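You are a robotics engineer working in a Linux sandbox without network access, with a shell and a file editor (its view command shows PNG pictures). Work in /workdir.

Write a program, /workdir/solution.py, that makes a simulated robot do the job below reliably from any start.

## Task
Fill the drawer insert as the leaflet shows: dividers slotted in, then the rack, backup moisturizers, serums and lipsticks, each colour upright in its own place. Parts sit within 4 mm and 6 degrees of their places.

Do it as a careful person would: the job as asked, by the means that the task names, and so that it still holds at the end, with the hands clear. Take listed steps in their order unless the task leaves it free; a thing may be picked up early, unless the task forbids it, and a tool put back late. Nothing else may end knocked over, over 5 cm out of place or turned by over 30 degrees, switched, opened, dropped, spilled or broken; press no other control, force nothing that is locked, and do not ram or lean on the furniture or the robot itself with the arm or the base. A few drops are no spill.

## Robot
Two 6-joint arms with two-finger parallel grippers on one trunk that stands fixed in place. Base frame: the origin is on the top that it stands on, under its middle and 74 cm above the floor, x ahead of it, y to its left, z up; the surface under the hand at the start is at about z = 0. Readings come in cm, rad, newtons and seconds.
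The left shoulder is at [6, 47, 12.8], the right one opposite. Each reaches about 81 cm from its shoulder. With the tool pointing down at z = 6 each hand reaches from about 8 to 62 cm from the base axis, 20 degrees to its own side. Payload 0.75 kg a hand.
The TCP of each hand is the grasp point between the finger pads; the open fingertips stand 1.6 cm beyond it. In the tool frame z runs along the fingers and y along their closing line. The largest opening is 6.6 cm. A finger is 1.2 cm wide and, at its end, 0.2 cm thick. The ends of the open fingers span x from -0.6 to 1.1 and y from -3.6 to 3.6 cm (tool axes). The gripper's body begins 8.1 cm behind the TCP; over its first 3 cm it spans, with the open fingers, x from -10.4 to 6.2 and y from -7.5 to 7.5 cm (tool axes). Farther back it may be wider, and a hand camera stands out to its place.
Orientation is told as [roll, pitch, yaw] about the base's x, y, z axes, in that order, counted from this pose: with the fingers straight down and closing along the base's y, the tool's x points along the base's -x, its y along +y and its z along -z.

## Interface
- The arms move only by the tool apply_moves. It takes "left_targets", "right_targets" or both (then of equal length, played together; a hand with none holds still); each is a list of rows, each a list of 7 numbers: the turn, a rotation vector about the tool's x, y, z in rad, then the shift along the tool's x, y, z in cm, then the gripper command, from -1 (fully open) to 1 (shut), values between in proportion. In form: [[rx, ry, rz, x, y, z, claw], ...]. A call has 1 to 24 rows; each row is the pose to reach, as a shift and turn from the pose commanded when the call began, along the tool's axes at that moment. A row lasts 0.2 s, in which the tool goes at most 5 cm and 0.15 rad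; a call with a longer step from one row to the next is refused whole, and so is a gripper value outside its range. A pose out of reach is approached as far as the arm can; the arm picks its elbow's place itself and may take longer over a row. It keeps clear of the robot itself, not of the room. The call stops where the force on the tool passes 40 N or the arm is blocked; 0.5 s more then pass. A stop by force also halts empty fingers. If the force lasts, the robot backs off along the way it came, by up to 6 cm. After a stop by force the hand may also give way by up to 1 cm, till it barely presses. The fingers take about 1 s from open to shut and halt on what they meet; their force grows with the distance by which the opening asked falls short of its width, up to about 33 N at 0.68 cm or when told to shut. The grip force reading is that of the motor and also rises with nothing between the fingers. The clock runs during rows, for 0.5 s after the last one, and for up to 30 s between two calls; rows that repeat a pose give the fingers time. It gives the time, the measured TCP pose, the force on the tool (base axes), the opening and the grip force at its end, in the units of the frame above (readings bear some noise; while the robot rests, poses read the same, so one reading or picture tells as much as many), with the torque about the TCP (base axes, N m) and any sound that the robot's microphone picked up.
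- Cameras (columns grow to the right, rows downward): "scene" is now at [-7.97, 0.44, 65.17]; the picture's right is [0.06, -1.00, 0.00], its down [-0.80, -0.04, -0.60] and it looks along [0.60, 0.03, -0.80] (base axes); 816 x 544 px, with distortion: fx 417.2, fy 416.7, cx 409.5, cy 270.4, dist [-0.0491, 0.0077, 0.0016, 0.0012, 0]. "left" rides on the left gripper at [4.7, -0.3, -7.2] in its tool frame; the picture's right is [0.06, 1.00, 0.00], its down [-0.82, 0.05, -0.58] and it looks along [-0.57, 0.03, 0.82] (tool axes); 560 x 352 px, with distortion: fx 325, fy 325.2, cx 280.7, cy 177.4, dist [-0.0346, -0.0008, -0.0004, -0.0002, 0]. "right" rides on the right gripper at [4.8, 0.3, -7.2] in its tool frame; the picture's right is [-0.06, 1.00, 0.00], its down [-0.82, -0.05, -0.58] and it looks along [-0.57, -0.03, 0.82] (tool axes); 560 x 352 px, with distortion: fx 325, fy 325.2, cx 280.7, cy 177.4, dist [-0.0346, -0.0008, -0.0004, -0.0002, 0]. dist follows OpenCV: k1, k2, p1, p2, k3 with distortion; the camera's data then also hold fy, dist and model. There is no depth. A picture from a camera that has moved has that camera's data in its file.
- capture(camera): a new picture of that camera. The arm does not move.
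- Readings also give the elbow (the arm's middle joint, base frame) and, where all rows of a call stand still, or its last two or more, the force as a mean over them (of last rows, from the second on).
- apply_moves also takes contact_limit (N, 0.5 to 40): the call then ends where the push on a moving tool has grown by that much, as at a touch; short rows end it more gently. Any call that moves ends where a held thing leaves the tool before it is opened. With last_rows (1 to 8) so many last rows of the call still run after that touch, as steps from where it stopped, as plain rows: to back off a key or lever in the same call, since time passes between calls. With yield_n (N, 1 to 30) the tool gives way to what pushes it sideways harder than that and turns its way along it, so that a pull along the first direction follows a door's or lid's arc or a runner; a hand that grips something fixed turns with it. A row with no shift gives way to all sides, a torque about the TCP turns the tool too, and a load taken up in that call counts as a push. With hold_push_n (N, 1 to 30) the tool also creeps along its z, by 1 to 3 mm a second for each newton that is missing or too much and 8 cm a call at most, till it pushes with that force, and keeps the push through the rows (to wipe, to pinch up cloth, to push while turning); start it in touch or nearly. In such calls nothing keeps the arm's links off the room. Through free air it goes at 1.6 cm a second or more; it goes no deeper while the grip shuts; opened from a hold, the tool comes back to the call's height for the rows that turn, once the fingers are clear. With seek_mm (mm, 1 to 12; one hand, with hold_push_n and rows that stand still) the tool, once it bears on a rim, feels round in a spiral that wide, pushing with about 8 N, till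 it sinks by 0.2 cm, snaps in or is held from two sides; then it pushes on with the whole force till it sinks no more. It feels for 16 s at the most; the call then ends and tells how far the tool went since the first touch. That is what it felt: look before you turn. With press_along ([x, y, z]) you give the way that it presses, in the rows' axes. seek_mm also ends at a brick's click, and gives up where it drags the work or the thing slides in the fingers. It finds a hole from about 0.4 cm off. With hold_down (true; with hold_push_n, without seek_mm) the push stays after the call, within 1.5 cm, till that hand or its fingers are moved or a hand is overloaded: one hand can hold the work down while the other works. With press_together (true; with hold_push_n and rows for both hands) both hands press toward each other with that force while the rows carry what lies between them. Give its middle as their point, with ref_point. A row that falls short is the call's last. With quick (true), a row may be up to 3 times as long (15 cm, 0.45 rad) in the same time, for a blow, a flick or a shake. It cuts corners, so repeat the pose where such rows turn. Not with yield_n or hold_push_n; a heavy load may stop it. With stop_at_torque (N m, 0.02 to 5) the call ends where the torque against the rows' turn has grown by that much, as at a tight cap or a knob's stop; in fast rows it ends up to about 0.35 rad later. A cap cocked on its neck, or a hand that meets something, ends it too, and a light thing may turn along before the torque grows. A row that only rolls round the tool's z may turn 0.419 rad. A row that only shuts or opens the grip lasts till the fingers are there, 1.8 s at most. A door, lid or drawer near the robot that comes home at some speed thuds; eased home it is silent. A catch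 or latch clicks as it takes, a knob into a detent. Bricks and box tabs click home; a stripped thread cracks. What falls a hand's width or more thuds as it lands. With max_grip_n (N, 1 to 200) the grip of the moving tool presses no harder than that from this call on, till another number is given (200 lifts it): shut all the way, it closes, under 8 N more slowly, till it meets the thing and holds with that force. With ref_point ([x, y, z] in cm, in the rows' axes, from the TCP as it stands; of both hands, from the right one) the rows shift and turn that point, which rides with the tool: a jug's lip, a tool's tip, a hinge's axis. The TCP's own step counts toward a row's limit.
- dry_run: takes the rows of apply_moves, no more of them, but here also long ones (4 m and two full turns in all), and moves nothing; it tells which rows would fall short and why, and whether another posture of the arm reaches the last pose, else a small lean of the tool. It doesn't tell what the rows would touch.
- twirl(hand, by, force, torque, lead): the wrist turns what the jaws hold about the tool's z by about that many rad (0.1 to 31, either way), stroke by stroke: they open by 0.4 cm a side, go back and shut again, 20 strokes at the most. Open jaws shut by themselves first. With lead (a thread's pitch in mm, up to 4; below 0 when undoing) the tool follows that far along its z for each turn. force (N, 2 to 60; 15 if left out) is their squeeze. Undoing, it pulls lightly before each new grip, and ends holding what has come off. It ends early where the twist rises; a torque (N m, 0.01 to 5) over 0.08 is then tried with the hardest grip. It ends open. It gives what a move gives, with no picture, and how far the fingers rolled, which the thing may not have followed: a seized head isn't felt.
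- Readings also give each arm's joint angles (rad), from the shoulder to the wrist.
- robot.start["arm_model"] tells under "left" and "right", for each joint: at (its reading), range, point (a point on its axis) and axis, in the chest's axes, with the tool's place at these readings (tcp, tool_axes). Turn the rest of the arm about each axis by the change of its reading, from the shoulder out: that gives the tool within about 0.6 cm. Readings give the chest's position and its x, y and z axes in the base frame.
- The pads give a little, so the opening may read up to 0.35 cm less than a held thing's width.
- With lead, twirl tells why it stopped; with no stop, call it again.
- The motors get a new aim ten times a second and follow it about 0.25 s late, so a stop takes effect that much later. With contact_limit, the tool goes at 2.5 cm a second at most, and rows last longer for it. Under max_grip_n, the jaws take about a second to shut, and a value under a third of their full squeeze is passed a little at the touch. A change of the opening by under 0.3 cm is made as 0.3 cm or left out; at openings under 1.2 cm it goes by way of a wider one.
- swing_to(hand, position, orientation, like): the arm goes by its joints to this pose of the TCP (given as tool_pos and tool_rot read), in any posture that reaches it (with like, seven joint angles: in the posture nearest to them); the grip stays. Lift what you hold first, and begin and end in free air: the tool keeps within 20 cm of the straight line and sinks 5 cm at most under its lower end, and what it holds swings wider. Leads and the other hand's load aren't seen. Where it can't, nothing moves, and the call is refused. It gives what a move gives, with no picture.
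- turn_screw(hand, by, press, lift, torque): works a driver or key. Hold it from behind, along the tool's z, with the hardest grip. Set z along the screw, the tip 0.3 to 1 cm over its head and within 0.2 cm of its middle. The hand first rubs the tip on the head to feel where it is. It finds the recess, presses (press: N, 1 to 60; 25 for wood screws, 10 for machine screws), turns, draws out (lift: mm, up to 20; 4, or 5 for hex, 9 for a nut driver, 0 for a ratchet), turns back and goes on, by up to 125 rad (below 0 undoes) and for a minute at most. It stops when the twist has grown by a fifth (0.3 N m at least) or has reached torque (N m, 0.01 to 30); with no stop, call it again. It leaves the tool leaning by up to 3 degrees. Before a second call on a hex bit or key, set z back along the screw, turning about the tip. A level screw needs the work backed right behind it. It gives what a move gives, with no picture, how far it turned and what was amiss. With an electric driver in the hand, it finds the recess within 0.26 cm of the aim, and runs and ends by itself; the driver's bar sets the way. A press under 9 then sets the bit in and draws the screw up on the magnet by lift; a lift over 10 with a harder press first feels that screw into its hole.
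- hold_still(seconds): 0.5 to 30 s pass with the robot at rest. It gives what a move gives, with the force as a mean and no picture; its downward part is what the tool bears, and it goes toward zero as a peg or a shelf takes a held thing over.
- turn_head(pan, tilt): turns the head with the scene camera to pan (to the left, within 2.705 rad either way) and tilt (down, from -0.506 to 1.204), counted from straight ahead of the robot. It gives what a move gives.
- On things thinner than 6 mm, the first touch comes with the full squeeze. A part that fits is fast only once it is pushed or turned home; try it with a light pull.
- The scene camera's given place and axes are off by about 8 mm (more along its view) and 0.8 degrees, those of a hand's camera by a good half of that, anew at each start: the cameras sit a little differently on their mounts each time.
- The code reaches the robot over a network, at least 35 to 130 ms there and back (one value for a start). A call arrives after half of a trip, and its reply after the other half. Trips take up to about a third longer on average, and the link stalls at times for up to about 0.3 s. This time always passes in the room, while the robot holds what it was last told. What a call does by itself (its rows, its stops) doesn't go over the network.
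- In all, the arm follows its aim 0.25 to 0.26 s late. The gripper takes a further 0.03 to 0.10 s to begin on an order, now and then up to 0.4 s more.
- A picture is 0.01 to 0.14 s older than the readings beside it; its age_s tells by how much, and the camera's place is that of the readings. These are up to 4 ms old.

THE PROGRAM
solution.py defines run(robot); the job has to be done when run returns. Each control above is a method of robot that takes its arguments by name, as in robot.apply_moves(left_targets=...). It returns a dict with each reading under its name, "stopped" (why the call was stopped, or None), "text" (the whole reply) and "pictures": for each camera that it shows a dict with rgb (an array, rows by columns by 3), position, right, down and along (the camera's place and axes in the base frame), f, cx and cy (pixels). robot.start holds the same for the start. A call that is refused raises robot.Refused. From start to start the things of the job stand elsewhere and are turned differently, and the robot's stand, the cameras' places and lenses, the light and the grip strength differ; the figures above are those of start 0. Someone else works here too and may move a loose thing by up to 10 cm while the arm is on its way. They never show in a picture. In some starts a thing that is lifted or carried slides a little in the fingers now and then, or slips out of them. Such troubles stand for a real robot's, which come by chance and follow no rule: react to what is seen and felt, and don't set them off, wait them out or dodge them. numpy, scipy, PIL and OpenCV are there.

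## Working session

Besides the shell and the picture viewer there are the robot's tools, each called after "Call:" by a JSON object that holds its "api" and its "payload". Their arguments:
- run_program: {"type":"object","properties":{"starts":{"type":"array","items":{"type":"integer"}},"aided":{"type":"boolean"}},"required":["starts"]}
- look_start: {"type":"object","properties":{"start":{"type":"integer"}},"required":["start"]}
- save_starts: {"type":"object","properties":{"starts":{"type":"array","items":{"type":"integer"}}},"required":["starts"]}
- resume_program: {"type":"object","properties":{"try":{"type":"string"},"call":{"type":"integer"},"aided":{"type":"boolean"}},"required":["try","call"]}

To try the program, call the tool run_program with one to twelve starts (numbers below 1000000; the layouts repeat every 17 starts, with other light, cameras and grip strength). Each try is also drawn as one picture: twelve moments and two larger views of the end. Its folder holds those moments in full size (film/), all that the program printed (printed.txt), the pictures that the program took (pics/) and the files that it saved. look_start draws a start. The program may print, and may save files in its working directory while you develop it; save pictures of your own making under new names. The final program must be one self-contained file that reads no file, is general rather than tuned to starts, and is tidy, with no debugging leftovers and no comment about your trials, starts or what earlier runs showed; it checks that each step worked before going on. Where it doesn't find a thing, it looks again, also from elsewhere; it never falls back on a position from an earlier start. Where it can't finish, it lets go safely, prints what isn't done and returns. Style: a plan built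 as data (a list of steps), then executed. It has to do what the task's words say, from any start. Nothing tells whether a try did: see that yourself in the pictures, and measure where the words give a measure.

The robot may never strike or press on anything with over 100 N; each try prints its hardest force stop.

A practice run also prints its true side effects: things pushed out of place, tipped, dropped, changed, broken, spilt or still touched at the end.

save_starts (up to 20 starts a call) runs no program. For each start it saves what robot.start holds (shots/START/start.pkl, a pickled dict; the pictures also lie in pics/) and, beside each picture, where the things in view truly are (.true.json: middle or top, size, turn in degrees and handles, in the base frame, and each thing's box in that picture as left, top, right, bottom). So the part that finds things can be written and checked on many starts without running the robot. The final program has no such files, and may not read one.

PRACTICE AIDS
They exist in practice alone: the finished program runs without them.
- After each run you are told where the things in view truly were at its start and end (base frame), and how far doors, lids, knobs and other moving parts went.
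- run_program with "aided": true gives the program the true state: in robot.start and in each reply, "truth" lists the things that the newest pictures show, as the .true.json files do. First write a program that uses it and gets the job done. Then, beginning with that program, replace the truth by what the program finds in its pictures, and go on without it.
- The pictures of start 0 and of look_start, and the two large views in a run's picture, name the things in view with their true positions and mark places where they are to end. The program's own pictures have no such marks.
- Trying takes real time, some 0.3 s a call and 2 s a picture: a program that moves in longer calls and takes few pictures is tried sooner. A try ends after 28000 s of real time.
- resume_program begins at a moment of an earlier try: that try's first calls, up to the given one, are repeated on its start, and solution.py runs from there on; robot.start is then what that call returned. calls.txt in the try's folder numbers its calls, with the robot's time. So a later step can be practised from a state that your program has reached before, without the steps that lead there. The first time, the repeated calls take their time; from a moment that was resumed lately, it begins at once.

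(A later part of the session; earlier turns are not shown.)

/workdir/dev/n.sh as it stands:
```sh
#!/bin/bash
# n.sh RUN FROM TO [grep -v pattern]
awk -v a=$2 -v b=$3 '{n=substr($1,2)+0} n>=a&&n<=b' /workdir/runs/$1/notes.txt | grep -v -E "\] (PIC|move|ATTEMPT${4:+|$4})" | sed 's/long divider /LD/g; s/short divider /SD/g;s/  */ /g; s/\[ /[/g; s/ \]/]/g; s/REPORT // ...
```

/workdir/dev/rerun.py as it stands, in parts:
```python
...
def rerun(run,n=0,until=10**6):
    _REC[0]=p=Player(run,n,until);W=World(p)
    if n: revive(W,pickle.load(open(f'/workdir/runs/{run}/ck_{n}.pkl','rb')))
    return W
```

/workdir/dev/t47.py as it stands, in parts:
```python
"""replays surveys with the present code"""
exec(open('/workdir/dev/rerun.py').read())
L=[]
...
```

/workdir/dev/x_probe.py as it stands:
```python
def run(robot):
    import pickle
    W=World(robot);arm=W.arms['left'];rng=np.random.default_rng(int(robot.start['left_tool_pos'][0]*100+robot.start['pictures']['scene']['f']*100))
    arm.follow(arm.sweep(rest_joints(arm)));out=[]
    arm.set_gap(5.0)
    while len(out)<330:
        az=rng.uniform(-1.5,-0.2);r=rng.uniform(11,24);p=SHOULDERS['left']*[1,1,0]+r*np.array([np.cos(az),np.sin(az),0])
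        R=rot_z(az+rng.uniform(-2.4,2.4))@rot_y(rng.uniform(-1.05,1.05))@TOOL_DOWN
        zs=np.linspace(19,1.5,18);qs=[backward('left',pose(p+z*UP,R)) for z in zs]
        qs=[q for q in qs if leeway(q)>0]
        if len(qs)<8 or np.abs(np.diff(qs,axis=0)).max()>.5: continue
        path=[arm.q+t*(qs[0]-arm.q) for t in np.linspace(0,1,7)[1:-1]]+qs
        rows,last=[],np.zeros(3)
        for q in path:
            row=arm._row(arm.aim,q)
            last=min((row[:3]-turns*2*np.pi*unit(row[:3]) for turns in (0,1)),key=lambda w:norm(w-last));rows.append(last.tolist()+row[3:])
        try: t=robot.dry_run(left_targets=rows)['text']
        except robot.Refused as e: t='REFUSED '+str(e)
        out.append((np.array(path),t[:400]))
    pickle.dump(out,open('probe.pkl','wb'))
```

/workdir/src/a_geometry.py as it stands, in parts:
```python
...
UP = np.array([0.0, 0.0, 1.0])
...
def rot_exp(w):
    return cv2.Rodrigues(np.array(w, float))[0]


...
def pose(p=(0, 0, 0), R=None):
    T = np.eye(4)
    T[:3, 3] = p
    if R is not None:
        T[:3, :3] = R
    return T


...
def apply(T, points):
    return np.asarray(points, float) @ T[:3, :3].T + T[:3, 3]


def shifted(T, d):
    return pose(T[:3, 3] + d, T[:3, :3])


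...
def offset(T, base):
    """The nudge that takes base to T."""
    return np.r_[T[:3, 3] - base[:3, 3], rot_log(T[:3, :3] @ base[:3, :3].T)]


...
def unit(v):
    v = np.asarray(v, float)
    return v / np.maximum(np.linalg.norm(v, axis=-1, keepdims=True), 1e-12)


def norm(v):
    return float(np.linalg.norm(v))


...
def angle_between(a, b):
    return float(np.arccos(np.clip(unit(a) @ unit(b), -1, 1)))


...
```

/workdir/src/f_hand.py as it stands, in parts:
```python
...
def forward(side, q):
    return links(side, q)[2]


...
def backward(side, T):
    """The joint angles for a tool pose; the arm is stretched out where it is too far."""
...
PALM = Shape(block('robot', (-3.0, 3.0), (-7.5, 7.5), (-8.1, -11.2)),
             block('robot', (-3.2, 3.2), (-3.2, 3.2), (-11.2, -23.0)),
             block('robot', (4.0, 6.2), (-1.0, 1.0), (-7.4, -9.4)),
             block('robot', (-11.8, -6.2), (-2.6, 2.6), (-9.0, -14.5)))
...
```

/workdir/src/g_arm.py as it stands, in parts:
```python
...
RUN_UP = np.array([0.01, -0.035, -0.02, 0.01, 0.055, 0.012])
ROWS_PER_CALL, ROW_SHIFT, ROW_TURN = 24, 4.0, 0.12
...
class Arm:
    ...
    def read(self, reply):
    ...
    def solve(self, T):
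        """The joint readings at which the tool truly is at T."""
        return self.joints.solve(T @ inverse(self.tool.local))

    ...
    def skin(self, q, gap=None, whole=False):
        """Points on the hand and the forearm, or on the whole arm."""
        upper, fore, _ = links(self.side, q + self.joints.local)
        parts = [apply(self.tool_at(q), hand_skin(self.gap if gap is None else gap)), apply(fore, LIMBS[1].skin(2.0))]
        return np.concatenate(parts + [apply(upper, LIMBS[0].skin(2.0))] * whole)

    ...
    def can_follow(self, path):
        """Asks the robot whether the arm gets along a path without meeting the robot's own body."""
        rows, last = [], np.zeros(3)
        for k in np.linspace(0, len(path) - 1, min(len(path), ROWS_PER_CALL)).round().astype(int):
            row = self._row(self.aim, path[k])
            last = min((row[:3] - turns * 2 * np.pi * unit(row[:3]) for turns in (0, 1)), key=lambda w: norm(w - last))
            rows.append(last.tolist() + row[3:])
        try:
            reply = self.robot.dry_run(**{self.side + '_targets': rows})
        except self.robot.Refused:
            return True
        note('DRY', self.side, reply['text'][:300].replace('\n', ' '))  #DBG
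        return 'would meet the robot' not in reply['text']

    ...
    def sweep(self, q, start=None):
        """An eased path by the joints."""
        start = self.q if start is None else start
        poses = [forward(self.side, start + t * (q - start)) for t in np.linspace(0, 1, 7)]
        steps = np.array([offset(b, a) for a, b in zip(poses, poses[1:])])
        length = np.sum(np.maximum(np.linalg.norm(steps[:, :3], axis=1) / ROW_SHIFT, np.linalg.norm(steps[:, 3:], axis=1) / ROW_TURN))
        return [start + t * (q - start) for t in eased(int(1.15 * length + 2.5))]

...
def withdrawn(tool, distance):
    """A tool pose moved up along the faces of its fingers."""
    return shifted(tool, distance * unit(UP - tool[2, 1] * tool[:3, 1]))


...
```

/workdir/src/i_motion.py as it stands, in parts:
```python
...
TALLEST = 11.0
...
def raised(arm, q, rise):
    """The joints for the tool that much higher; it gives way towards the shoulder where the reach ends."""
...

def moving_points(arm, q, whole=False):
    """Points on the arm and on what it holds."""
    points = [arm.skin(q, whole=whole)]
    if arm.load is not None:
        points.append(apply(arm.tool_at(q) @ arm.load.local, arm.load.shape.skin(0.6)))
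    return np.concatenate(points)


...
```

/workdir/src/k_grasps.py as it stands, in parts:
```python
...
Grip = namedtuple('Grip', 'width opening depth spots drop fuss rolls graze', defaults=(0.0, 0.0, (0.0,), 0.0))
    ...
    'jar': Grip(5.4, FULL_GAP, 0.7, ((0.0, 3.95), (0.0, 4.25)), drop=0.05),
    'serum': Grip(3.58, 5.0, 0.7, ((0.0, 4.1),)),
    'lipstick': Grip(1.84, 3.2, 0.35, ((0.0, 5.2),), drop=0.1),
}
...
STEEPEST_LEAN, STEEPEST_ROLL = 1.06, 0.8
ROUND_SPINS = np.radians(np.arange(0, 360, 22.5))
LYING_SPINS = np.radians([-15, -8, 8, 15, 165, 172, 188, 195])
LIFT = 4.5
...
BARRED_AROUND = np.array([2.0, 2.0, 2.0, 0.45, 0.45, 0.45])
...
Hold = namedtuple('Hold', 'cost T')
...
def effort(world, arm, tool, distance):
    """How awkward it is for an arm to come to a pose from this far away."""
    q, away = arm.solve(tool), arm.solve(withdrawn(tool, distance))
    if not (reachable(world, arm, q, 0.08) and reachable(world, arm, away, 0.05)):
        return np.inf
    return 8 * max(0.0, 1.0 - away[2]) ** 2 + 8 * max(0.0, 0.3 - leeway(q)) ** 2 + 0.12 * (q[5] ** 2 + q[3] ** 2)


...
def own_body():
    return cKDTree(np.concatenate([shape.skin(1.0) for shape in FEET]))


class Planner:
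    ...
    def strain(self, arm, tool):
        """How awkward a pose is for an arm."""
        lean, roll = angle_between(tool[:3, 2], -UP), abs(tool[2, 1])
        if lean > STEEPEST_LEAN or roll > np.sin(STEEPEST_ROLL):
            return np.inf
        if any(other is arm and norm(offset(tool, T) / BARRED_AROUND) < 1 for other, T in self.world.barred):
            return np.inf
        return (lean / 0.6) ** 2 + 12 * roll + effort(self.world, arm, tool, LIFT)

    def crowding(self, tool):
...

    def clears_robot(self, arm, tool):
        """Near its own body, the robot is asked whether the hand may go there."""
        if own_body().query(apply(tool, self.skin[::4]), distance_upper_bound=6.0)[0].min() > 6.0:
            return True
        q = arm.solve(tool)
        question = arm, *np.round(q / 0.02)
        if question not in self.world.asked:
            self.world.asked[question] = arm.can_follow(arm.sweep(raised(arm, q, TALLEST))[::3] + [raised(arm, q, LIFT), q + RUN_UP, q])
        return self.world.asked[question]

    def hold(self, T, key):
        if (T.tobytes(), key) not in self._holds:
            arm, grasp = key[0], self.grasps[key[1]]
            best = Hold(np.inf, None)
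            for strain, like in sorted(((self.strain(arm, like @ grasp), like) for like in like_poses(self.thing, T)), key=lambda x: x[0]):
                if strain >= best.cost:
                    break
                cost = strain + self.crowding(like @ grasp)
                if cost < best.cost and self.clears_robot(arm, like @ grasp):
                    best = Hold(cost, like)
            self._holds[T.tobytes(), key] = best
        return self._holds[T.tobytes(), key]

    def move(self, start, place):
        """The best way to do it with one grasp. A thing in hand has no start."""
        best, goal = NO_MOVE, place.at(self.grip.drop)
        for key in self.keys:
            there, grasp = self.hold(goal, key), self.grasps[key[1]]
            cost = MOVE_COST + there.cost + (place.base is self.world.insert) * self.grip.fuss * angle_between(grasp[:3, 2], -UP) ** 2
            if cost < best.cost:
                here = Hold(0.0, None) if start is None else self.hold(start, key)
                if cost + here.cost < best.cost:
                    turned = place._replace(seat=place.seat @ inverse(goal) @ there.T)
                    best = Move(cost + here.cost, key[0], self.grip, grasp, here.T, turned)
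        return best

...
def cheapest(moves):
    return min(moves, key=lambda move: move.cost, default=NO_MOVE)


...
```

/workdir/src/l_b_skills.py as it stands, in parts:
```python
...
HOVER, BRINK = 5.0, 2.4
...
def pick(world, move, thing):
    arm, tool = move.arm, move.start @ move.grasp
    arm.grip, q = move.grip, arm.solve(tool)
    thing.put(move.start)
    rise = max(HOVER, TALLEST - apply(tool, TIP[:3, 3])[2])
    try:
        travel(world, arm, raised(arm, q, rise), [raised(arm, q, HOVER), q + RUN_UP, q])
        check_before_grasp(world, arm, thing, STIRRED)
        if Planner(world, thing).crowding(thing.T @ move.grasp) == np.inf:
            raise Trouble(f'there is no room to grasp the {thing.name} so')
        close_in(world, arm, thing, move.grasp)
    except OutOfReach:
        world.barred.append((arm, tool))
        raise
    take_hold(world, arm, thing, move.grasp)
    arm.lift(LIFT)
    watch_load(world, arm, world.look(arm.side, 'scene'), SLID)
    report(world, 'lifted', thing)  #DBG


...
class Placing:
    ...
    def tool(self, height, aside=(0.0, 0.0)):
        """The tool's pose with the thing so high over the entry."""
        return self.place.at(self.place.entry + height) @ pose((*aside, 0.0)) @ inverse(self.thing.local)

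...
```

View /workdir/runs/023_start84/film.png

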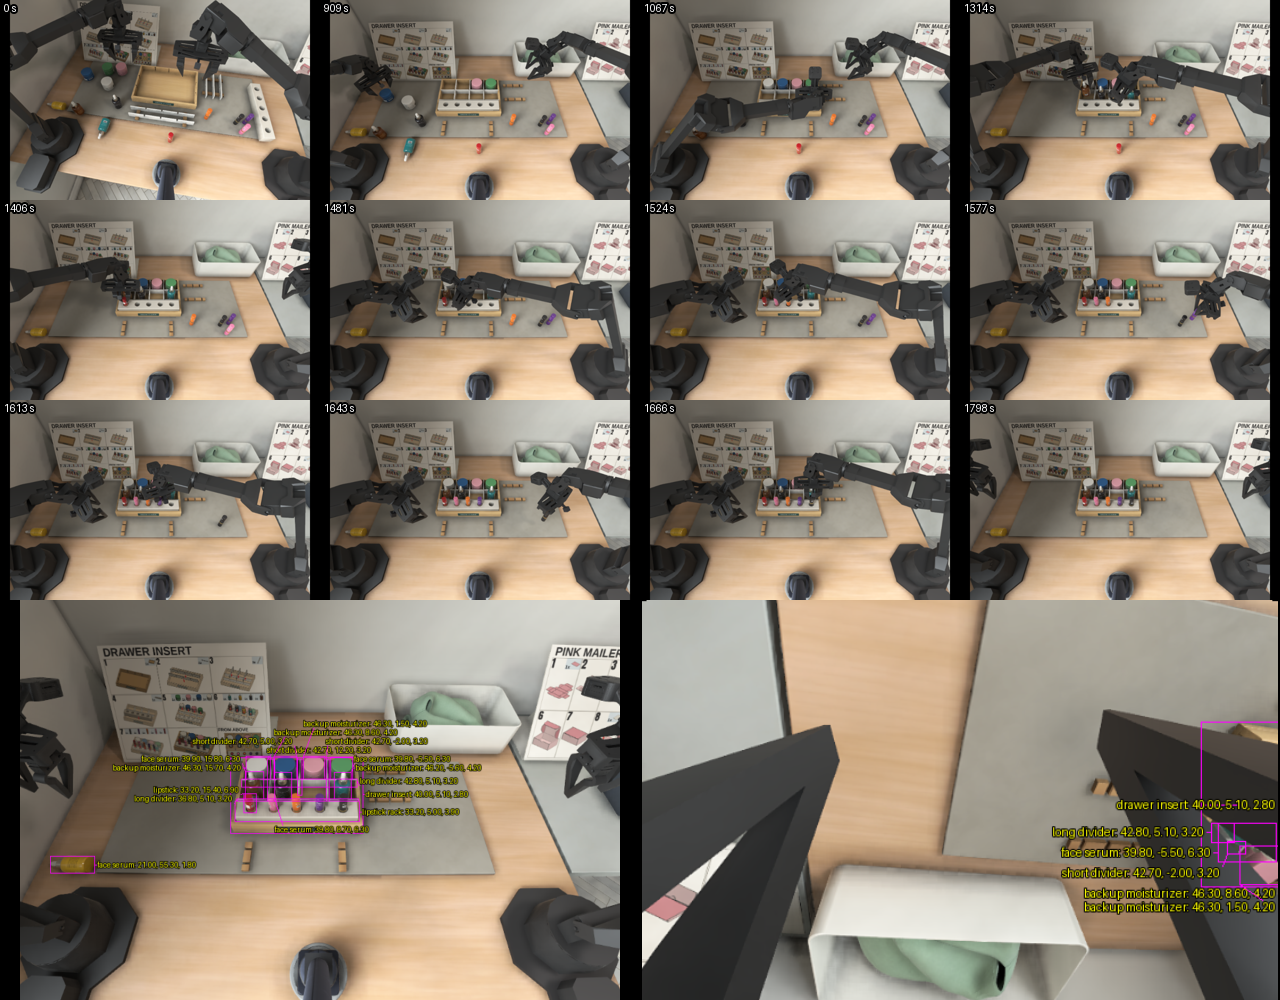

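```bash
cd /workdir && awk '{n=substr($1,2)+0} n>=683&&n<=712' runs/023_start84/notes.txt | cut -c1-330 | head -60; grep "DRY\|MOVE\|TROUBLE" runs/023_start75/notes.txt | grep -v "every row" | cut -c1-250 | tail -32
```

```text
[683] DRY left left hand would fall short: row 9, 10, 11 (row 9: the arm would meet the robot's body; short by 1.1 cm and 0.017 rad; no clear posture reaches the last pose from here; it does with the tool turned by [-0.332, 0.384, 0.105] rad about the base axes)
[684] DRY left left hand would fall short: row 9, 10, 11 (row 9: the arm would meet the robot's body; short by 0.6 cm and 0.0 rad; no clear posture reaches the last pose from here; it does with the tool turned by [-0.314, 0.384, 0.157] rad about the base axes)
[685] DRY left left hand would fall short: row 10, 11 (row 10: the arm would meet the robot's body; short by 2.9 cm and 0.017 rad; no clear posture reaches the last pose from here; it does with the tool turned by [-0.14, 0.192, 0.105] rad about the base axes)
[686] DRY left left hand would fall short: row 9, 10, 11 (row 9: the arm would meet the robot's body; short by 0.7 cm and 0.0 rad; no clear posture reaches the last pose from here; it does with the tool turned by [-0.14, 0.175, 0.14] rad about the base axes)
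[687] DRY left every row is in reach
[688] DRY right right hand would fall short: row 6, 7, 8, 9, 10, 11, 12, 13 (row 6: the arm would meet the other arm; short by 2.3 cm and 0.209 rad; another posture of the arm reaches the last pose)
[689] DRY right right hand would fall short: row 6, 7, 8, 9, 10, 11, 12, 13 (row 6: the arm would meet the other arm; short by 2.1 cm and 0.192 rad; another posture of the arm reaches the last pose)
[690] DRY right right hand would fall short: row 6, 7, 8, 9, 10, 11, 12, 13 (row 6: the arm would meet the other arm; short by 2.0 cm and 0.192 rad; another posture of the arm reaches the last pose)
[691] DRY left every row is in reach
[692] DRY left every row is in reach
[693] DRY left every row is in reach
[694] DRY right right hand would fall short: row 5, 6, 7, 8, 9, 10, 11, 12, 13 (row 5: the arm would meet the other arm; short by 2.0 cm and 0.122 rad; another posture of the arm reaches the last pose)
[694] MOVE yellow serum 18.405 ('left', array([0.85, 0.  , 3.56]), array([14.461, 24.293,  1.79 ]))
[695] DRY left left hand would fall short: row 24 (row 24: the arm would meet the robot's body; short by 1.1 cm and 0.0 rad; another posture of the arm reaches the last pose)
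[695] TROUBLE the left arm has no room to get there
[695] CHECKPOINT yellow serum cpu 393.109
[695] MOVE yellow serum inf None
[696] DRY left left hand would fall short: row 10, 11, 12 (row 10: the arm would meet the robot's body; short by 1.1 cm and 0.0 rad; no clear posture reaches the last pose from here; it does with the tool turned by [0.087, 0.436, 0.279] rad about the base axes)
[697] DRY left left hand would fall short: row 11, 12 (row 11: the arm would meet the robot's body; short by 3.6 cm and 0.017 rad; no clear posture reaches the last pose from here; it does with the tool turned by [0.052, 0.209, 0.14] rad about the base axes)
[698] DRY left left hand would fall short: row 9, 10, 11 (row 9: the arm would meet the robot's body; short by 1.8 cm and 0.0 rad; no clear posture reaches the last pose from here; it does with the tool turned by [0.052, 0.489, 0.175] rad about the base axes)
[699] DRY left left hand would fall short: row 9, 10, 11 (row 9: the arm would meet the robot's body; short by 1.0 cm and 0.017 rad; no clear posture reaches the last pose from here; it does with the tool turned by [0.07, 0.489, 0.157] rad about the base axes)
[700] DRY left left hand would fall short: row 10, 11, 12 (row 10: the arm would meet the robot's body; short by 0.4 cm and 0.0 rad; no clear posture reaches the last pose from here; it does with the tool turned by [0.052, 0.244, 0.07] rad about the base axes)
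[701] DRY left left hand would fall short: row 9, 10, 11 (row 9: the arm would meet the robot's body; short by 2.1 cm and 0.0 rad; no clear posture reaches the last pose from here; it does with the tool turned by [0.035, 0.436, 0.279] rad about the base axes)
[702] DRY left left hand would fall short: row 9, 10, 11 (row 9: the arm would meet the robot's body; short by 1.4 cm and 0.0 rad; no clear posture reaches the last pose from here; it does with the tool turned by [-0.314, 0.349, 0.244] rad about the base axes)
[703] DRY left left hand would fall short: row 9, 10, 11 (row 9: the arm would meet the robot's body; short by 2.4 cm and 0.017 rad; no clear posture reaches the last pose from here; it does with the tool turned by [0.035, 0.436, 0.279] rad about the base axes)
[704] DRY left left hand would fall short: row 9, 10, 11 (row 9: the arm would meet the robot's body; short by 1.6 cm and 0.017 rad; no clear posture reaches the last pose from here; it does with the tool turned by [0.087, 0.436, 0.279] rad about the base axes)
[705] DRY left left hand would fall short: row 10, 11, 12 (row 10: the arm would meet the robot's body; short by 1.2 cm and 0.0 rad; no clear posture reaches the last pose from here; it does with the tool turned by [0.052, 0.209, 0.14] rad about the base axes)
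[705] MOVE yellow serum inf None
[705] MOVE yellow serum inf None
[705] TROUBLE neither hand can get at the yellow serum
[705] CHECKPOINT yellow serum cpu 408.38
[705] MOVE yellow serum inf None
[705] MOVE yellow serum inf None
[705] MOVE yellow serum inf None
[705] TROUBLE neither hand can get at the yellow serum
[705] CHECKPOINT yellow serum cpu 422.615
[705] MOVE yellow serum inf None
[705] MOVE yellow serum inf None
[705] MOVE yellow serum inf None
[705] TROUBLE neither hand can get at the yellow serum
[705] CHECKPOINT yellow serum cpu 438.142
[705] MOVE yellow serum inf None
[705] MOVE yellow serum inf None
[705] MOVE yellow serum inf None
[705] TROUBLE neither hand can get at the yellow serum
[705] CHECKPOINT yellow serum cpu 453.579
[705] MOVE yellow serum inf None
[705] MOVE yellow serum inf None
[705] MOVE yellow serum inf None
[705] TROUBLE neither hand can get at the yellow serum
[705] CHECKPOINT yellow serum cpu 469.147
[705] MOVE yellow serum inf None
[705] MOVE yellow serum inf None
[705] MOVE yellow serum inf None
[705] TROUBLE neither hand can get at the yellow serum
[705] CHECKPOINT yellow serum cpu 484.683
[705] MOVE yellow serum inf None
[705] MOVE yellow serum inf None
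[705] MOVE yellow serum inf None
[705] TROUBLE neither hand can get at the yellow serum
[773] DRY left left hand would fall short: row 12, 13, 14 (row 12: the arm would meet the robot's body; short by 2.6 cm and 0.052 rad; no clear posture reaches the last pose from here)
[774] DRY left left hand would fall short: row 12, 13, 14 (row 12: the arm would meet the robot's body; short by 2.1 cm and 0.017 rad; no clear posture reaches the last pose from here)
[775] DRY left left hand would fall short: row 12, 13, 14 (row 12: the arm would meet the robot's body; short by 1.7 cm and 0.017 rad; no clear posture reaches the last pose from here)
[776] DRY left left hand would fall short: row 6, 7, 8 (row 6: the arm would meet the robot's body; short by 2.8 cm and 0.0 rad; no clear posture reaches the last pose from here)
[777] DRY left left hand would fall short: row 6, 7, 8 (row 6: the arm would meet the robot's body; short by 2.2 cm and 0.0 rad; no clear posture reaches the last pose from here)
[778] DRY left left hand would fall short: row 6, 7, 8 (row 6: the arm would meet the robot's body; short by 1.8 cm and 0.0 rad; no clear posture reaches the last pose from here)
[779] DRY left left hand would fall short: row 12, 13, 14 (row 12: the arm would meet the robot's body; short by 0.7 cm and 0.0 rad; no clear posture reaches the last pose from here; it does with the tool turned by [0.244, 0.0, -0.087] rad about the 
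[780] DRY left left hand would fall short: row 14 (row 14: the arm would meet the robot's body; short by 1.0 cm and 0.0 rad; no clear posture reaches the last pose from here; it does with the tool turned by [0.244, 0.017, -0.087] rad about the base a
[781] DRY left left hand would fall short: row 12, 13, 14 (row 12: the arm would meet the robot's body; short by 1.8 cm and 0.017 rad; no clear posture reaches the last pose from here; it does with the tool turned by [0.175, 0.175, -0.087] rad about 
[784] DRY left left hand would fall short: row 12 (row 12: the arm would meet the robot's body; short by 0.4 cm and 0.0 rad; another posture of the arm reaches the last pose)
[787] MOVE brown serum 17.557 ('left', array([0.614, 0.   , 1.002]), array([14.461, 21.293,  1.79 ]))
[788] DRY left left hand would fall short: row 23 (row 23: the arm would meet the robot's body; short by 0.3 cm and 0.0 rad; no clear posture reaches the last pose from here; it does with the tool turned by [-0.175, 0.192, 0.07] rad about the base ax
[788] TROUBLE the left arm has no room to get there
[789] DRY left left hand would fall short: row 3, 4, 5, 6, 7, 8, 9, 10 (row 3: the arm would meet the other arm; short by 3.0 cm and 0.175 rad; another posture of the arm reaches the last pose)
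[790] DRY left left hand would fall short: row 3, 4, 5, 6, 7, 8 (row 3: the arm would meet the other arm; short by 7.2 cm and 0.297 rad; another posture of the arm reaches the last pose)
[791] DRY left left hand would fall short: row 5, 6, 7, 8, 9, 10 (row 5: the arm would meet the other arm; short by 3.8 cm and 0.227 rad; another posture of the arm reaches the last pose)
[793] MOVE brown serum 21.028 ('left', array([-0.983,  0.   ,  2.017]), array([14.461, 21.293,  1.79 ]))
[841] DRY right right hand would fall short: row 12 (row 12: the arm would meet the other arm; short by 1.4 cm and 0.157 rad; another posture of the arm reaches the last pose)
[849] DRY left left hand would fall short: row 8, 9, 10, 11 (row 8: the arm would meet the robot's body; short by 2.0 cm and 0.227 rad; no clear posture reaches the last pose from here; it does with the tool turned by [-0.209, 0.367, -0.297] rad abou
[850] DRY left left hand would fall short: row 7, 8, 9, 10 (row 7: the arm would meet the robot's body; short by 2.8 cm and 0.14 rad; no clear posture reaches the last pose from here)
[851] MOVE brown serum 10.631 ('left', array([0.983, 0.   , 4.319]), array([40.226, 16.042,  1.688]))
[856] TROUBLE not in sight where it was: brown serum
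[893] MOVE brown serum 10.444 ('left', array([0.983, 0.   , 4.319]), array([40.224, 16.042,  1.689]))
[936] MOVE red lipstick 4.051 ('left', array([0.54, 0.  , 6.4 ]), array([33.463, 15.591,  3.252]))
[979] MOVE pink lipstick 5.732 ('right', array([-0.132,  0.   ,  6.509]), array([33.474, 10.424,  3.327]))
[1019] MOVE orange lipstick 4.741 ('right', array([0.097, 0.   , 6.512]), array([33.283,  5.262,  3.287]))
[1055] MOVE purple lipstick 4.181 ('right', array([0.323, 0.   , 6.476]), array([33.22 ,  0.054,  3.292]))
[1092] DRY right right hand would fall short: row 10 (row 10: the arm would meet the robot's body; short by 0.9 cm and 0.035 rad; no clear posture reaches the last pose from here; it does with the tool turned by [-0.14, 0.017, -0.227] rad about the b
[1094] DRY right right hand would fall short: row 9 (row 9: the arm would meet the robot's body; short by 0.7 cm and 0.035 rad; no clear posture reaches the last pose from here; it does with the tool turned by [-0.175, 0.017, -0.192] rad about the ba
[1096] DRY right right hand would fall short: row 11 (row 11: the arm would meet the robot's body; short by 1.0 cm and 0.035 rad; no clear posture reaches the last pose from here; it does with the tool turned by [-0.14, -0.175, -0.14] rad about the b
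[1132] DRY right right hand would fall short: row 8, 9, 10, 11 (row 8: the arm would meet the robot's body; short by 1.1 cm and 0.07 rad; no clear posture reaches the last pose from here; it does with the tool turned by [0.017, 0.262, 0.0] rad about 
[1132] MOVE black lipstick 9.069 ('right', array([-0.769,  0.   ,  6.268]), array([33.129, -5.158,  3.321]))
```

```bash
cd /workdir && cat > /tmp/q.py <<'EOF'
exec(open('/workdir/dev/rerun.py').read())
np.set_printoptions(precision=2,suppress=True,linewidth=200)
W=rerun('023_start84',643);t=_REC[0].t
th=W.things['yellow serum'];print(th.T, W.wall)
for n in range(644,706):
    nm,k,r=t.calls[n]
    if 'left_targets' not in k: continue
    arm=W.arms['left'];rows=np.array(k['left_targets']);B=forward('left',arm.aim)
    Ts=[B@pose(x[3:6],rot_exp(x[:3])) for x in rows]
    T=Ts[-1]
    if T[1,3]>48:
        print(n,len(rows),T[:3,3],'z',T[:3,2],'x',T[:3,0],backward('left',T),r['text'][:90].replace('left hand would fall short','').replace('\n',' '))
        if n in(679,682,695):
            for T in Ts[-5:]: print('      ',T[:3,3],backward('left',T))
EOF
python3 /tmp/q.py
```

```text
[[ 0.   -1.    0.01 20.48]
 [-0.    0.01  1.   51.23]
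 [-1.   -0.   -0.    1.79]
 [ 0.    0.    0.    1.  ]] 63.58796638621206
676 12 [20.74 55.    2.42] z [ 0.03  0.01 -1.  ] x [0.09 1.   0.02] [ 0.5  -0.39  2.71 -0.    0.79  2.16] : row 11, 12 (row 11: the arm would meet the robot's body; short
677 12 [20.9  54.94  2.35] z [-0.11  0.01 -0.99] x [0.09 1.   0.  ] [ 0.42 -0.28  2.63  0.07  0.89  2.04] : row 11, 12 (row 11: the arm would meet the robot's body; short
678 12 [20.54 55.08  2.46] z [ 0.17  0.02 -0.99] x [0.09 1.   0.03] [ 0.6  -0.49  2.78 -0.12  0.7   2.35] : row 10, 11, 12 (row 10: the arm would meet the robot's body; s
679 12 [21.01 54.91  2.26] z [-0.23  0.01 -0.97] x [ 0.09  1.   -0.01] [ 0.37 -0.19  2.57  0.11  0.97  1.96] every row is in reach
       [27.98 54.83 14.75] [ 0.17 -0.28  2.16  0.2   1.41  1.59]
       [21.73 55.13 13.41] [ 0.35 -0.42  2.32  0.11  1.44  1.97]
       [21.   54.97  6.74] [ 0.37 -0.32  2.49  0.1   1.18  1.99]
       [20.93 55.31  3.45] [ 0.38 -0.22  2.55  0.12  1.03  1.98]
       [21.01 54.91  2.26] [ 0.37 -0.19  2.57  0.11  0.97  1.96]
680 11 [20.95 54.65  2.25] z [-0.07  0.56 -0.83] x [-0.17 -0.82 -0.54] [-0.21 -0.21  2.74  0.7   0.96 -2.15] : row 10, 11 (row 10: the arm would meet the robot's body; short
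681 11 [21.07 54.71  2.19] z [-0.17  0.56 -0.81] x [-0.23 -0.82 -0.52] [-0.19 -0.12  2.68  0.66  1.02 -2.05] : row 10, 11 (row 10: the arm would meet the robot's body; short
683 11 [20.9  52.7   2.47] z [ 0.04  0.33 -0.94] x [-0.09 -0.94 -0.34] [-0.07 -0.43  2.79  0.48  0.82 -1.87] : row 9, 10, 11 (row 9: the arm would meet the robot's body; sho
684 11 [21.03 52.76  2.39] z [-0.09  0.34 -0.94] x [-0.14 -0.94 -0.32] [-0.06 -0.31  2.71  0.44  0.91 -1.81] : row 9, 10, 11 (row 9: the arm would meet the robot's body; sho
685 11 [21.13 52.8   2.31] z [-0.2   0.34 -0.92] x [-0.18 -0.93 -0.31] [-0.05 -0.21  2.64  0.41  0.98 -1.75] : row 10, 11 (row 10: the arm would meet the robot's body; short
686 11 [21.02 52.41  2.19] z [-0.17  0.56 -0.81] x [-0.23 -0.82 -0.52] [-0.31 -0.11  2.66  0.59  1.06 -2.11] : row 9, 10, 11 (row 9: the arm would meet the robot's body; sho
695 24 [21.01 54.91  2.26] z [-0.23  0.01 -0.97] x [ 0.09  1.   -0.01] [ 0.37 -0.19  2.57  0.11  0.97  1.96] : row 24 (row 24: the arm would meet the robot's body; short by 
       [21.01 55.06 15.49] [ 0.38 -0.46  2.28  0.1   1.53  2.02]
       [21.01 55.05 14.64] [ 0.38 -0.45  2.31  0.1   1.5   2.02]
       [21.   55.02 12.1 ] [ 0.38 -0.42  2.37  0.1   1.4   2.01]
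       [21.   54.97  7.24] [ 0.37 -0.33  2.48  0.1   1.2   1.99]
       [21.01 54.91  2.26] [ 0.37 -0.19  2.57  0.11  0.97  1.96]
696 12 [20.78 53.95  1.78] z [-0.07  0.55 -0.83] x [0.17 0.83 0.54] [-0.25 -0.19  2.75  0.69  0.95  0.96] : row 10, 11, 12 (row 10: the arm would meet the robot's body; s
697 12 [20.85 54.01  1.74] z [-0.17  0.56 -0.81] x [0.23 0.82 0.52] [-0.22 -0.11  2.68  0.64  1.01  1.06] : row 11, 12 (row 11: the arm would meet the robot's body; short
698 11 [20.8  51.9   2.18] z [ 0.04  0.33 -0.94] x [0.09 0.94 0.33] [-0.11 -0.42  2.79  0.47  0.82  1.23] : row 9, 10, 11 (row 9: the arm would meet the robot's body; sho
699 11 [20.89 51.96  2.12] z [-0.09  0.33 -0.94] x [0.14 0.94 0.32] [-0.1  -0.3   2.71  0.42  0.9   1.3 ] : row 9, 10, 11 (row 9: the arm would meet the robot's body; sho
700 12 [20.96 52.    2.05] z [-0.2   0.33 -0.92] x [0.17 0.94 0.3 ] [-0.09 -0.2   2.65  0.39  0.98  1.36] : row 10, 11, 12 (row 10: the arm would meet the robot's body; s
701 11 [20.73 52.29  2.28] z [ 0.04  0.55 -0.83] x [-0.09 -0.83 -0.55] [-0.39 -0.27  2.79  0.7   0.96 -2.37] : row 9, 10, 11 (row 9: the arm would meet the robot's body; sho
702 11 [20.89 52.35  2.24] z [-0.07  0.56 -0.83] x [-0.17 -0.82 -0.54] [-0.34 -0.19  2.72  0.63  1.01 -2.22] : row 9, 10, 11 (row 9: the arm would meet the robot's body; sho
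703 11 [20.63 51.59  1.8 ] z [ 0.04  0.55 -0.84] x [0.09 0.83 0.55] [-0.43 -0.25  2.79  0.68  0.95  0.74] : row 9, 10, 11 (row 9: the arm would meet the robot's body; sho
704 11 [20.73 51.66  1.78] z [-0.08  0.55 -0.83] x [0.16 0.83 0.54] [-0.37 -0.17  2.72  0.62  1.    0.89] : row 9, 10, 11 (row 9: the arm would meet the robot's body; sho
705 12 [20.8  51.71  1.74] z [-0.17  0.56 -0.81] x [0.23 0.82 0.52] [-0.34 -0.09  2.66  0.57  1.05  1.  ] : row 10, 11, 12 (row 10: the arm would meet the robot's body; s
```

```bash
cd /workdir && python3 - <<'EOF'
def sub(path, old, new, count=1):
    s = open(path).read()
    assert s.count(old) >= 1, (path, old)
    open(path, 'w').write(s.replace(old, new, count))
sub('src/g_arm.py', '''        rows, last = [], np.zeros(3)
        for k in np.linspace(0, len(path) - 1, min(len(path), ROWS_PER_CALL)).round().astype(int):
''', '''        rows, last, ending = [], np.zeros(3), np.arange(len(path))[-5:]
        for k in np.union1d(np.linspace(0, len(path) - 1, ROWS_PER_CALL - len(ending)).astype(int), ending):
''')
sub('src/i_motion.py', '''def moving_points(''', '''def descent(arm, q):
    """The last of the way down to these joints."""
    return [raised(arm, q, 4.5), raised(arm, q, 2.5), q + RUN_UP, q + RUN_UP / 2, q]


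def moving_points(''')
sub('src/l_b_skills.py', "[raised(arm, q, HOVER), q + RUN_UP, q])", "descent(arm, q))")
sub('src/k_grasps.py', '''    def clears_robot(self, arm, tool):
        """Near its own body, the robot is asked whether the hand may go there."""
        if own_body().query(apply(tool, self.skin[::4]), distance_upper_bound=6.0)[0].min() > 6.0:
            return True
        q = arm.solve(tool)
        question = arm, *np.round(q / 0.02)
        if question not in self.world.asked:
            self.world.asked[question] = arm.can_follow(arm.sweep(raised(arm, q, TALLEST))[::3] + [raised(arm, q, LIFT), q + RUN_UP, q])
        return self.world.asked[question]
''', '''    def squeeze(self, arm, tool):
        """Near its own body, the robot is asked whether the hand may go there, with some room to spare or without."""
        body, palm = own_body(), apply(tool, PALM.middle)
        if body.query(apply(tool, self.skin[::4]), distance_upper_bound=6.0)[0].min() > 6.0:
            return 0.0
        for cost, spare in ((0.0, 0.6), (3.0, 0.0)):
            q = arm.solve(shifted(tool, spare * unit(body.data[body.query(palm)[1]] - palm)))
            question = arm, *np.round(q / 0.01)
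            if question not in self.world.asked:
                self.world.asked[question] = arm.can_follow(arm.sweep(raised(arm, q, TALLEST))[::3] + descent(arm, q))
            if self.world.asked[question]:
                return cost
        return np.inf
''')
sub('src/k_grasps.py', '''                if cost < best.cost and self.clears_robot(arm, like @ grasp):
                    best = Hold(cost, like)
''', '''                if cost < best.cost:
                    best = cheapest([best, Hold(cost + self.squeeze(arm, like @ grasp), like)])
''')
sub('src/k_grasps.py', '''        """How awkward a pose is for an arm."""
        lean, roll = angle_between(tool[:3, 2], -UP), abs(tool[2, 1])
        if lean > STEEPEST_LEAN or roll > np.sin(STEEPEST_ROLL):
            return np.inf
        if any(other is arm and norm(offset(tool, T) / BARRED_AROUND) < 1 for other, T in self.world.barred):
            return np.inf
        return (lean / 0.6) ** 2 + 12 * roll + effort(self.world, arm, tool, LIFT)
''', '''        """How awkward a pose is for an arm, and how like the poses that it has failed to reach."""
        lean, roll = angle_between(tool[:3, 2], -UP), abs(tool[2, 1])
        likeness = [max(0.0, 1 - norm(offset(tool, T) / BARRED_AROUND)) for other, T in self.world.barred if other is arm]
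        if lean > STEEPEST_LEAN or roll > np.sin(STEEPEST_ROLL) or max(likeness, default=0.0) > 0.8:
            return np.inf
        return (lean / 0.6) ** 2 + 12 * roll + 30 * sum(likeness) + effort(self.world, arm, tool, LIFT)
''')
sub('src/k_grasps.py', "LYING_SPINS = np.radians([-15, -8, 8, 15, 165, 172, 188, 195])", "LYING_SPINS = np.radians([side + roll for side in (0, 180) for roll in (-28, -15, -8, 8, 15, 28)])")
sub('src/k_grasps.py', "'serum': Grip(3.58, 5.0, 0.7, ((0.0, 4.1),)),", "'serum': Grip(3.58, 5.0, 0.7, ((0.0, 4.1),), graze=0.3),")
sub('src/k_grasps.py', "'lipstick': Grip(1.84, 3.2, 0.35, ((0.0, 5.2),), drop=0.1),", "'lipstick': Grip(1.84, 3.2, 0.35, ((0.0, 5.2),), drop=0.1, graze=0.3),")
EOF
grep -n "graze" src/*.py; cat dev/r.py dev/x_one.py; grep -n CHECKPOINT runs/023_start79/notes.txt | head -40;  grep -B12 -A3 "TROUBLE" runs/023_start79/notes.txt | grep -v "PIC\|move" | cut -c1-200
```

```text
src/k_grasps.py:7:# the turns about its length from a grasp from above, and by how much the tips may graze what it lies on.
src/k_grasps.py:8:Grip = namedtuple('Grip', 'width opening depth spots drop fuss rolls graze', defaults=(0.0, 0.0, (0.0,), 0.0))
src/k_grasps.py:14:    'serum': Grip(3.58, 5.0, 0.7, ((0.0, 4.1),), graze=0.3),
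src/k_grasps.py:15:    'lipstick': Grip(1.84, 3.2, 0.35, ((0.0, 5.2),), drop=0.1, graze=0.3),
src/k_grasps.py:19:    'long divider': Grip(DIVIDER_HEIGHT, 4.2, 0.22, ((-3.5, 1.4), (3.5, 1.4)), rolls=SIDES, graze=0.5),
src/k_grasps.py:20:    'short divider': Grip(DIVIDER_HEIGHT, 4.2, 0.22, ((-3.0, 1.4), (3.0, 1.4)), rolls=SIDES, graze=0.5),
src/k_grasps.py:97:        points = apply(withdrawn(tool, self.grip.graze), self.skin)
"""r.py RUN N [experiment]: builds a solution.py that goes on from checkpoint N of that try"""
import sys,subprocess,base64,pickle,zlib
run,n=sys.argv[1],int(sys.argv[2])
subprocess.run(['python3','/workdir/dev/build.py',*sys.argv[3:],'/workdir/dev/x_all.py'])
blob=base64.b64encode(zlib.compress(open(f'/workdir/runs/{run}/ck_{n}.pkl','rb').read())).decode()
calls=[]
with open(f'/workdir/runs/{run}/replies.pkl','rb') as f:
    while len(calls)<=n: calls.append(pickle.load(f))
open('/workdir/solution.py','a').write(f'''
import base64 as _b,zlib as _z
_RESUME[:]=[_pickle.loads(_z.decompress(_b.b64decode({blob!r}))),_pickle.loads(_z.decompress(_b.b64decode({base64.b64encode(zlib.compress(pickle.dumps(calls))).decode()!r})))]
''')
def carry_out(world, plan):
    step=next(s for s in plan if not is_done(world,s))
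    try: advance(world,step)
    except Trouble as t: print(t)
def leave(world): pass
164:[57] CHECKPOINT survey cpu 68.989
165:[57] CHECKPOINT long divider cpu 68.995
280:[103] CHECKPOINT long divider cpu 100.602
291:[110] CHECKPOINT long divider cpu 102.723
387:[161] CHECKPOINT short divider cpu 123.827
470:[203] CHECKPOINT short divider cpu 147.844
566:[250] CHECKPOINT short divider cpu 172.504
646:[290] CHECKPOINT short divider cpu 191.03
739:[336] CHECKPOINT short divider cpu 217.99
828:[379] CHECKPOINT rack cpu 240.256
916:[424] CHECKPOINT green jar cpu 259.37
923:[428] CHECKPOINT green jar cpu 261.055
1016:[477] CHECKPOINT pink jar cpu 279.66
1092:[514] CHECKPOINT blue jar cpu 303.738
1173:[554] CHECKPOINT white jar cpu 330.288
1247:[590] CHECKPOINT white jar cpu 351.649
1327:[629] CHECKPOINT teal serum cpu 379.334
1435:[698] CHECKPOINT yellow serum cpu 406.078
1583:[739] CHECKPOINT black serum cpu 609.807
1734:[777] CHECKPOINT brown serum cpu 838.756
1832:[814] CHECKPOINT red lipstick cpu 917.042
1886:[862] CHECKPOINT red lipstick cpu 919.558
1986:[920] CHECKPOINT pink lipstick cpu 944.187
2065:[960] CHECKPOINT orange lipstick cpu 973.878
2170:[1001] CHECKPOINT purple lipstick cpu 1074.159
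2253:[1042] CHECKPOINT black lipstick cpu 1102.921
2381:[1088] CHECKPOINT end cpu 1143.469
[424] REPORT left rack off seat [-0.02 -0.15  0.09] [-0.  -1.1 -0. ] sd [0.03 0.02 0.02] belief-truth [0.02 0.06 0.08] true [31.6, 3.9, 3.9] 90.0 0 insert [38.5, 4.2, 2.8] -89.0
[424] CHECKPOINT green jar cpu 259.37
[425] DRY left every row is in reach
[426] DRY left every row is in reach
[427] DRY left every row is in reach
[428] DRY left every row is in reach
[428] MOVE green jar 6.816 ('left', array([0.043, 0.   , 5.256]), array([45.168, -6.095,  1.755]))
[428] TROUBLE no clear way for the left arm
[428] CHECKPOINT green jar cpu 261.055
[429] DRY left every row is in reach
[430] DRY left every row is in reach
--
[855] DRY left every row is in reach
[856] DRY right every row is in reach
[857] DRY right every row is in reach
[858] DRY right right hand would fall short: row 9, 10, 11 (row 9: the arm would meet the robot's body; short by 6.2 cm and 0.105 rad; no clear posture reaches the last pose from here; it does with th
[858] MOVE red lipstick 11.074 ('right', array([1.309, 0.   , 5.332]), array([31.866, 14.478,  3.02 ]))
[859] DRY right every row is in reach
[862] REPORT hover red lipstick belief-truth [-0.01 -0.12  0.23] true [15.0, -7.6, 0.9] -88.0 90 insert [38.6, 4.1, 2.8] -90.0
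[862] TROUBLE there is no room to grasp the red lipstick so
[862] CHECKPOINT red lipstick cpu 919.558
[863] DRY left left hand would fall short: row 4, 5, 6, 7 (row 4: the arm would meet the other arm; short by 9.7 cm and 0.244 rad; no clear posture reaches the last pose from here; it does with the to
[864] DRY left left hand would fall short: row 8, 9, 10, 11, 12, 13, 14 (row 8: the arm would meet the other arm; short by 1.6 cm and 0.14 rad; no clear posture reaches the last pose from here)
```

```bash
cd /workdir && python3 - <<'EOF'
def sub(path, old, new, count=1):
    s = open(path).read()
    assert s.count(old) >= 1, (path, old)
    open(path, 'w').write(s.replace(old, new, count))
sub('src/k_grasps.py', "        points = apply(withdrawn(tool, self.grip.graze), self.skin)\n", "        points = apply(tool, self.skin) + np.outer(self.skin[:, 2] > 0, self.grip.graze * UP)\n")
EOF
dev/n.sh 023_start79 698 740 DRY | head -90
```

```text
[698] WATCH teal serum .65(133)/.56(75)/.64(15) all .52 moved 2.653
[698] WATCH teal serum .64(132)/.64(73)/.63(15) all .52 moved 2.645
[698] left teal serum off [-.02 -.01 .] [-. . .] b-t [-.02 -.06 .03] true [38.5, -6.5, 6.3] 55.0 0 insert [38.5, 4.1, 2.8] -89.0
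[698] CHECKPOINT yellow serum cpu 406.078
[698] MOVE yellow serum 4.874 ('left', array([.384, . , 5.031]), array([38.688, .704, 1.837]))
[703] WATCH yellow serum .63(139)/.78(32) all .66 moved 1.524
[703] WATCH yellow serum .65(142)/.76(33) all .67 moved 1.057
[703] hover yellow serum b-t [-.22 -.06 .2] true [35.1, 47.4, 5.4] 122.0 0 insert [38.5, 4.1, 2.8] -89.0
[704] SETTLE .265 3.908 [-. -5. 1. -4. -3. .]
[705] SETTLE .321 .094 [5. 1. -2. 1. -1. 8.]
[706] SETTLE .146 .065 [6. . -3. 4. 2. 8.]
[708] WATCH yellow serum .57(209)/.65(27) all .58 moved 1.359
[708] WATCH yellow serum .57(205)/.68(26) all .59 moved .609
[708] hover yellow serum b-t [-.22 -.06 .17] true [35.1, 47.4, 5.4] 122.0 0 insert [38.5, 4.1, 2.8] -89.0
[708] SETTLE .117 .014 [6. . -3. 4. 2. 8.]
[709] REACHED [.031 -.037 .1 -.003 .001 .]
[710] GRIPPED yellow serum 3.53 [-.028 -.018 -.01 -.003 . .002]
[713] WATCH yellow serum .46(255)/.62(22) all .47 moved 2.502
[713] WATCH yellow serum .48(256)/.66(21) all .49 moved .759
[713] lifted yellow serum b-t [-.09 -.06 .13] true [35.1, 47.6, 10.1] 122.0 0 insert [38.5, 4.1, 2.8] -89.0
[716] POST now .12 .06
[716] POST [.109 .118 .12 .121 .128 .131 .131 .134 .135 .145 .149 .155 .174]
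[719] WATCH yellow serum .40(257)/.68(43)/.59(20) all .53 moved 3.02
[719] WATCH yellow serum .41(258)/.65(43)/.54(20) all .53 moved 2.941
[719] SLIPS (.0, -.25, .25)
[719] WATCH yellow serum .41(259)/.70(43)/.58(20) all .53 moved 1.619
[719] WATCH yellow serum .41(259)/.69(43)/.58(20) all .53 moved 1.884
[719] WATCH yellow serum .29(238)/.37(29)/.36(25) all .51 moved 2.204
[719] WATCH yellow serum .40(256)/.64(44)/.51(22) all .53 moved 4.696
[719] WATCH yellow serum .31(232)/.30(36)/.33(29) all .51 moved 3.113
[719] WATCH yellow serum .30(234)/.35(33)/.44(27) all .51 moved 2.301
[719] WATCH yellow serum .30(212)/.27(45)/.35(27) all .50 moved 2.569
[719] SLIPS (-.5, .5, -.75, .75, -1.0, 1.0)
[719] WATCH yellow serum .41(259)/.70(43)/.55(20) all .53 moved 1.242
[719] WATCH yellow serum .30(214)/.36(29)/.30(26) all .51 moved 2.891
[719] WATCH yellow serum .21(208)/.27(54)/.46(21) all .50 moved 2.523
[719] WATCH yellow serum .15(191)/.23(37)/.22(25) all .48 moved 1.72
[719] WATCH yellow serum .21(178)/.17(65)/.42(15) all .50 moved 2.51
[719] WATCH yellow serum .17(209)/.16(40)/.16(22) all .48 moved 2.326
[719] WATCH yellow serum .20(170)/.21(65)/.49(17) all .50 moved 2.175
[719] WATCH yellow serum .27(207)/.26(33)/.27(28) all .50 moved 2.843
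[719] WATCH yellow serum .22(179)/.25(58)/.45(21) all .50 moved 2.858
[719] WATCH yellow serum .15(180)/.25(36)/.24(28) all .48 moved 2.371
[719] WATCH yellow serum .22(175)/.25(58)/.46(17) all .50 moved 1.906
[719] WATCH yellow serum .17(189)/.24(44)/.26(30) all .48 moved 1.827
[719] WATCH yellow serum .12(152)/.26(67)/.26(17) all .49 moved 2.447
[719] above yellow serum off [.13 .08 4.13] [.8 .2 -.3] b-t [-.02 -.04 .06] true [38.6, .6, 10.4] 59.0 1 insert [38.5, 4.1, 2.8] -89.0
[719] SETTLE .156 .81 [3. . -1. 2. 1. 4.]
[720] SETTLE .512 .365 [-1. -9. 5. -5. -6. -1.]
[721] SETTLE .136 .389 [-. -12. 5. -6. -7. 1.]
[722] SETTLE .101 .068 [-. -11. 5. -6. -6. 1.]
[725] WATCH yellow serum .40(258)/.55(38)/.52(21) all .53 moved 3.003
[725] WATCH yellow serum .41(255)/.57(38)/.51(20) all .53 moved 2.451
[725] SLIPS (.0, -.25, .25)
[725] WATCH yellow serum .39(257)/.60(38)/.54(21) all .53 moved 1.701
[725] WATCH yellow serum .39(257)/.58(38)/.53(21) all .53 moved 1.418
[725] WATCH yellow serum .27(235)/.33(27)/.36(25) all .51 moved 1.465
[725] WATCH yellow serum .35(254)/.56(38)/.61(20) all .53 moved 4.228
[725] WATCH yellow serum .28(257)/.33(27)/.49(24) all .51 moved 3.491
[725] WATCH yellow serum .30(218)/.29(37)/.40(27) all .51 moved 2.429
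[725] WATCH yellow serum .39(245)/.32(49)/.57(18) all .52 moved 4.829
[725] SLIPS (-.5, .5, -.75, .75, -1.0, 1.0)
[725] WATCH yellow serum .40(256)/.59(38)/.53(21) all .53 moved 1.045
[725] WATCH yellow serum .27(212)/.25(27)/.27(25) all .51 moved 2.553
[725] WATCH yellow serum .20(207)/.28(49)/.48(18) all .50 moved 1.478
[725] WATCH yellow serum .13(192)/.26(29)/.21(23) all .48 moved 2.122
[725] WATCH yellow serum .22(177)/.21(58)/.42(14) all .51 moved 1.884
[725] WATCH yellow serum .17(189)/.16(36)/.20(22) all .48 moved 2.395
[725] WATCH yellow serum .19(158)/.19(62)/.53(17) all .50 moved 1.878
[725] WATCH yellow serum .24(192)/.27(29)/.41(28) all .50 moved 2.551
[725] WATCH yellow serum .18(185)/.21(51)/.44(20) all .50 moved 2.219
[725] WATCH yellow serum .16(189)/.33(29)/.27(29) all .48 moved 2.291
[725] WATCH yellow serum .18(162)/.19(57)/.40(18) all .50 moved 1.564
[725] WATCH yellow serum .18(192)/.23(40)/.19(27) all .47 moved 2.229
[725] WATCH yellow serum .16(157)/.24(60)/.36(17) all .50 moved 1.989
[725] above yellow serum off [.05 -.1 3.2] [-.1 -. -.] b-t [.08 -.04 .13] true [38.4, .5, 9.4] 59.0 1 insert [38.5, 4.1, 2.8] -89.0
[725] SETTLE .117 .118 [-. -11. 5. -6. -6. 1.]
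[726] DOWN [-.067 -.013 -.328 .01 .004 .003] [-2.6 3.5 -1.1]
[729] WATCH yellow serum .41(258)/.56(37)/.57(18) all .52 moved 1.933
[729] WATCH yellow serum .44(255)/.53(38)/.47(19) all .52 moved 2.359
[729] SLIPS (.0, -.25, .25)
[729] WATCH yellow serum .41(258)/.55(36)/.57(18) all .52 moved .858
[729] WATCH yellow serum .40(257)/.55(36)/.57(18) all .52 moved 1.294
[729] WATCH yellow serum .30(233)/.25(26)/.40(25) all .50 moved 1.032
[729] WATCH yellow serum .40(256)/.59(37)/.57(18) all .53 moved 4.425
[729] WATCH yellow serum .29(230)/.25(36)/.44(25) all .49 moved 2.481
[729] WATCH yellow serum .32(236)/.31(25)/.32(26) all .49 moved 2.18
[729] WATCH yellow serum .27(242)/.38(46)/.52(18) all .50 moved 2.888
[729] SLIPS (-.5, .5, -.75, .75, -1.0, 1.0)
[729] WATCH yellow serum .41(256)/.55(36)/.57(18) all .53 moved .782
```

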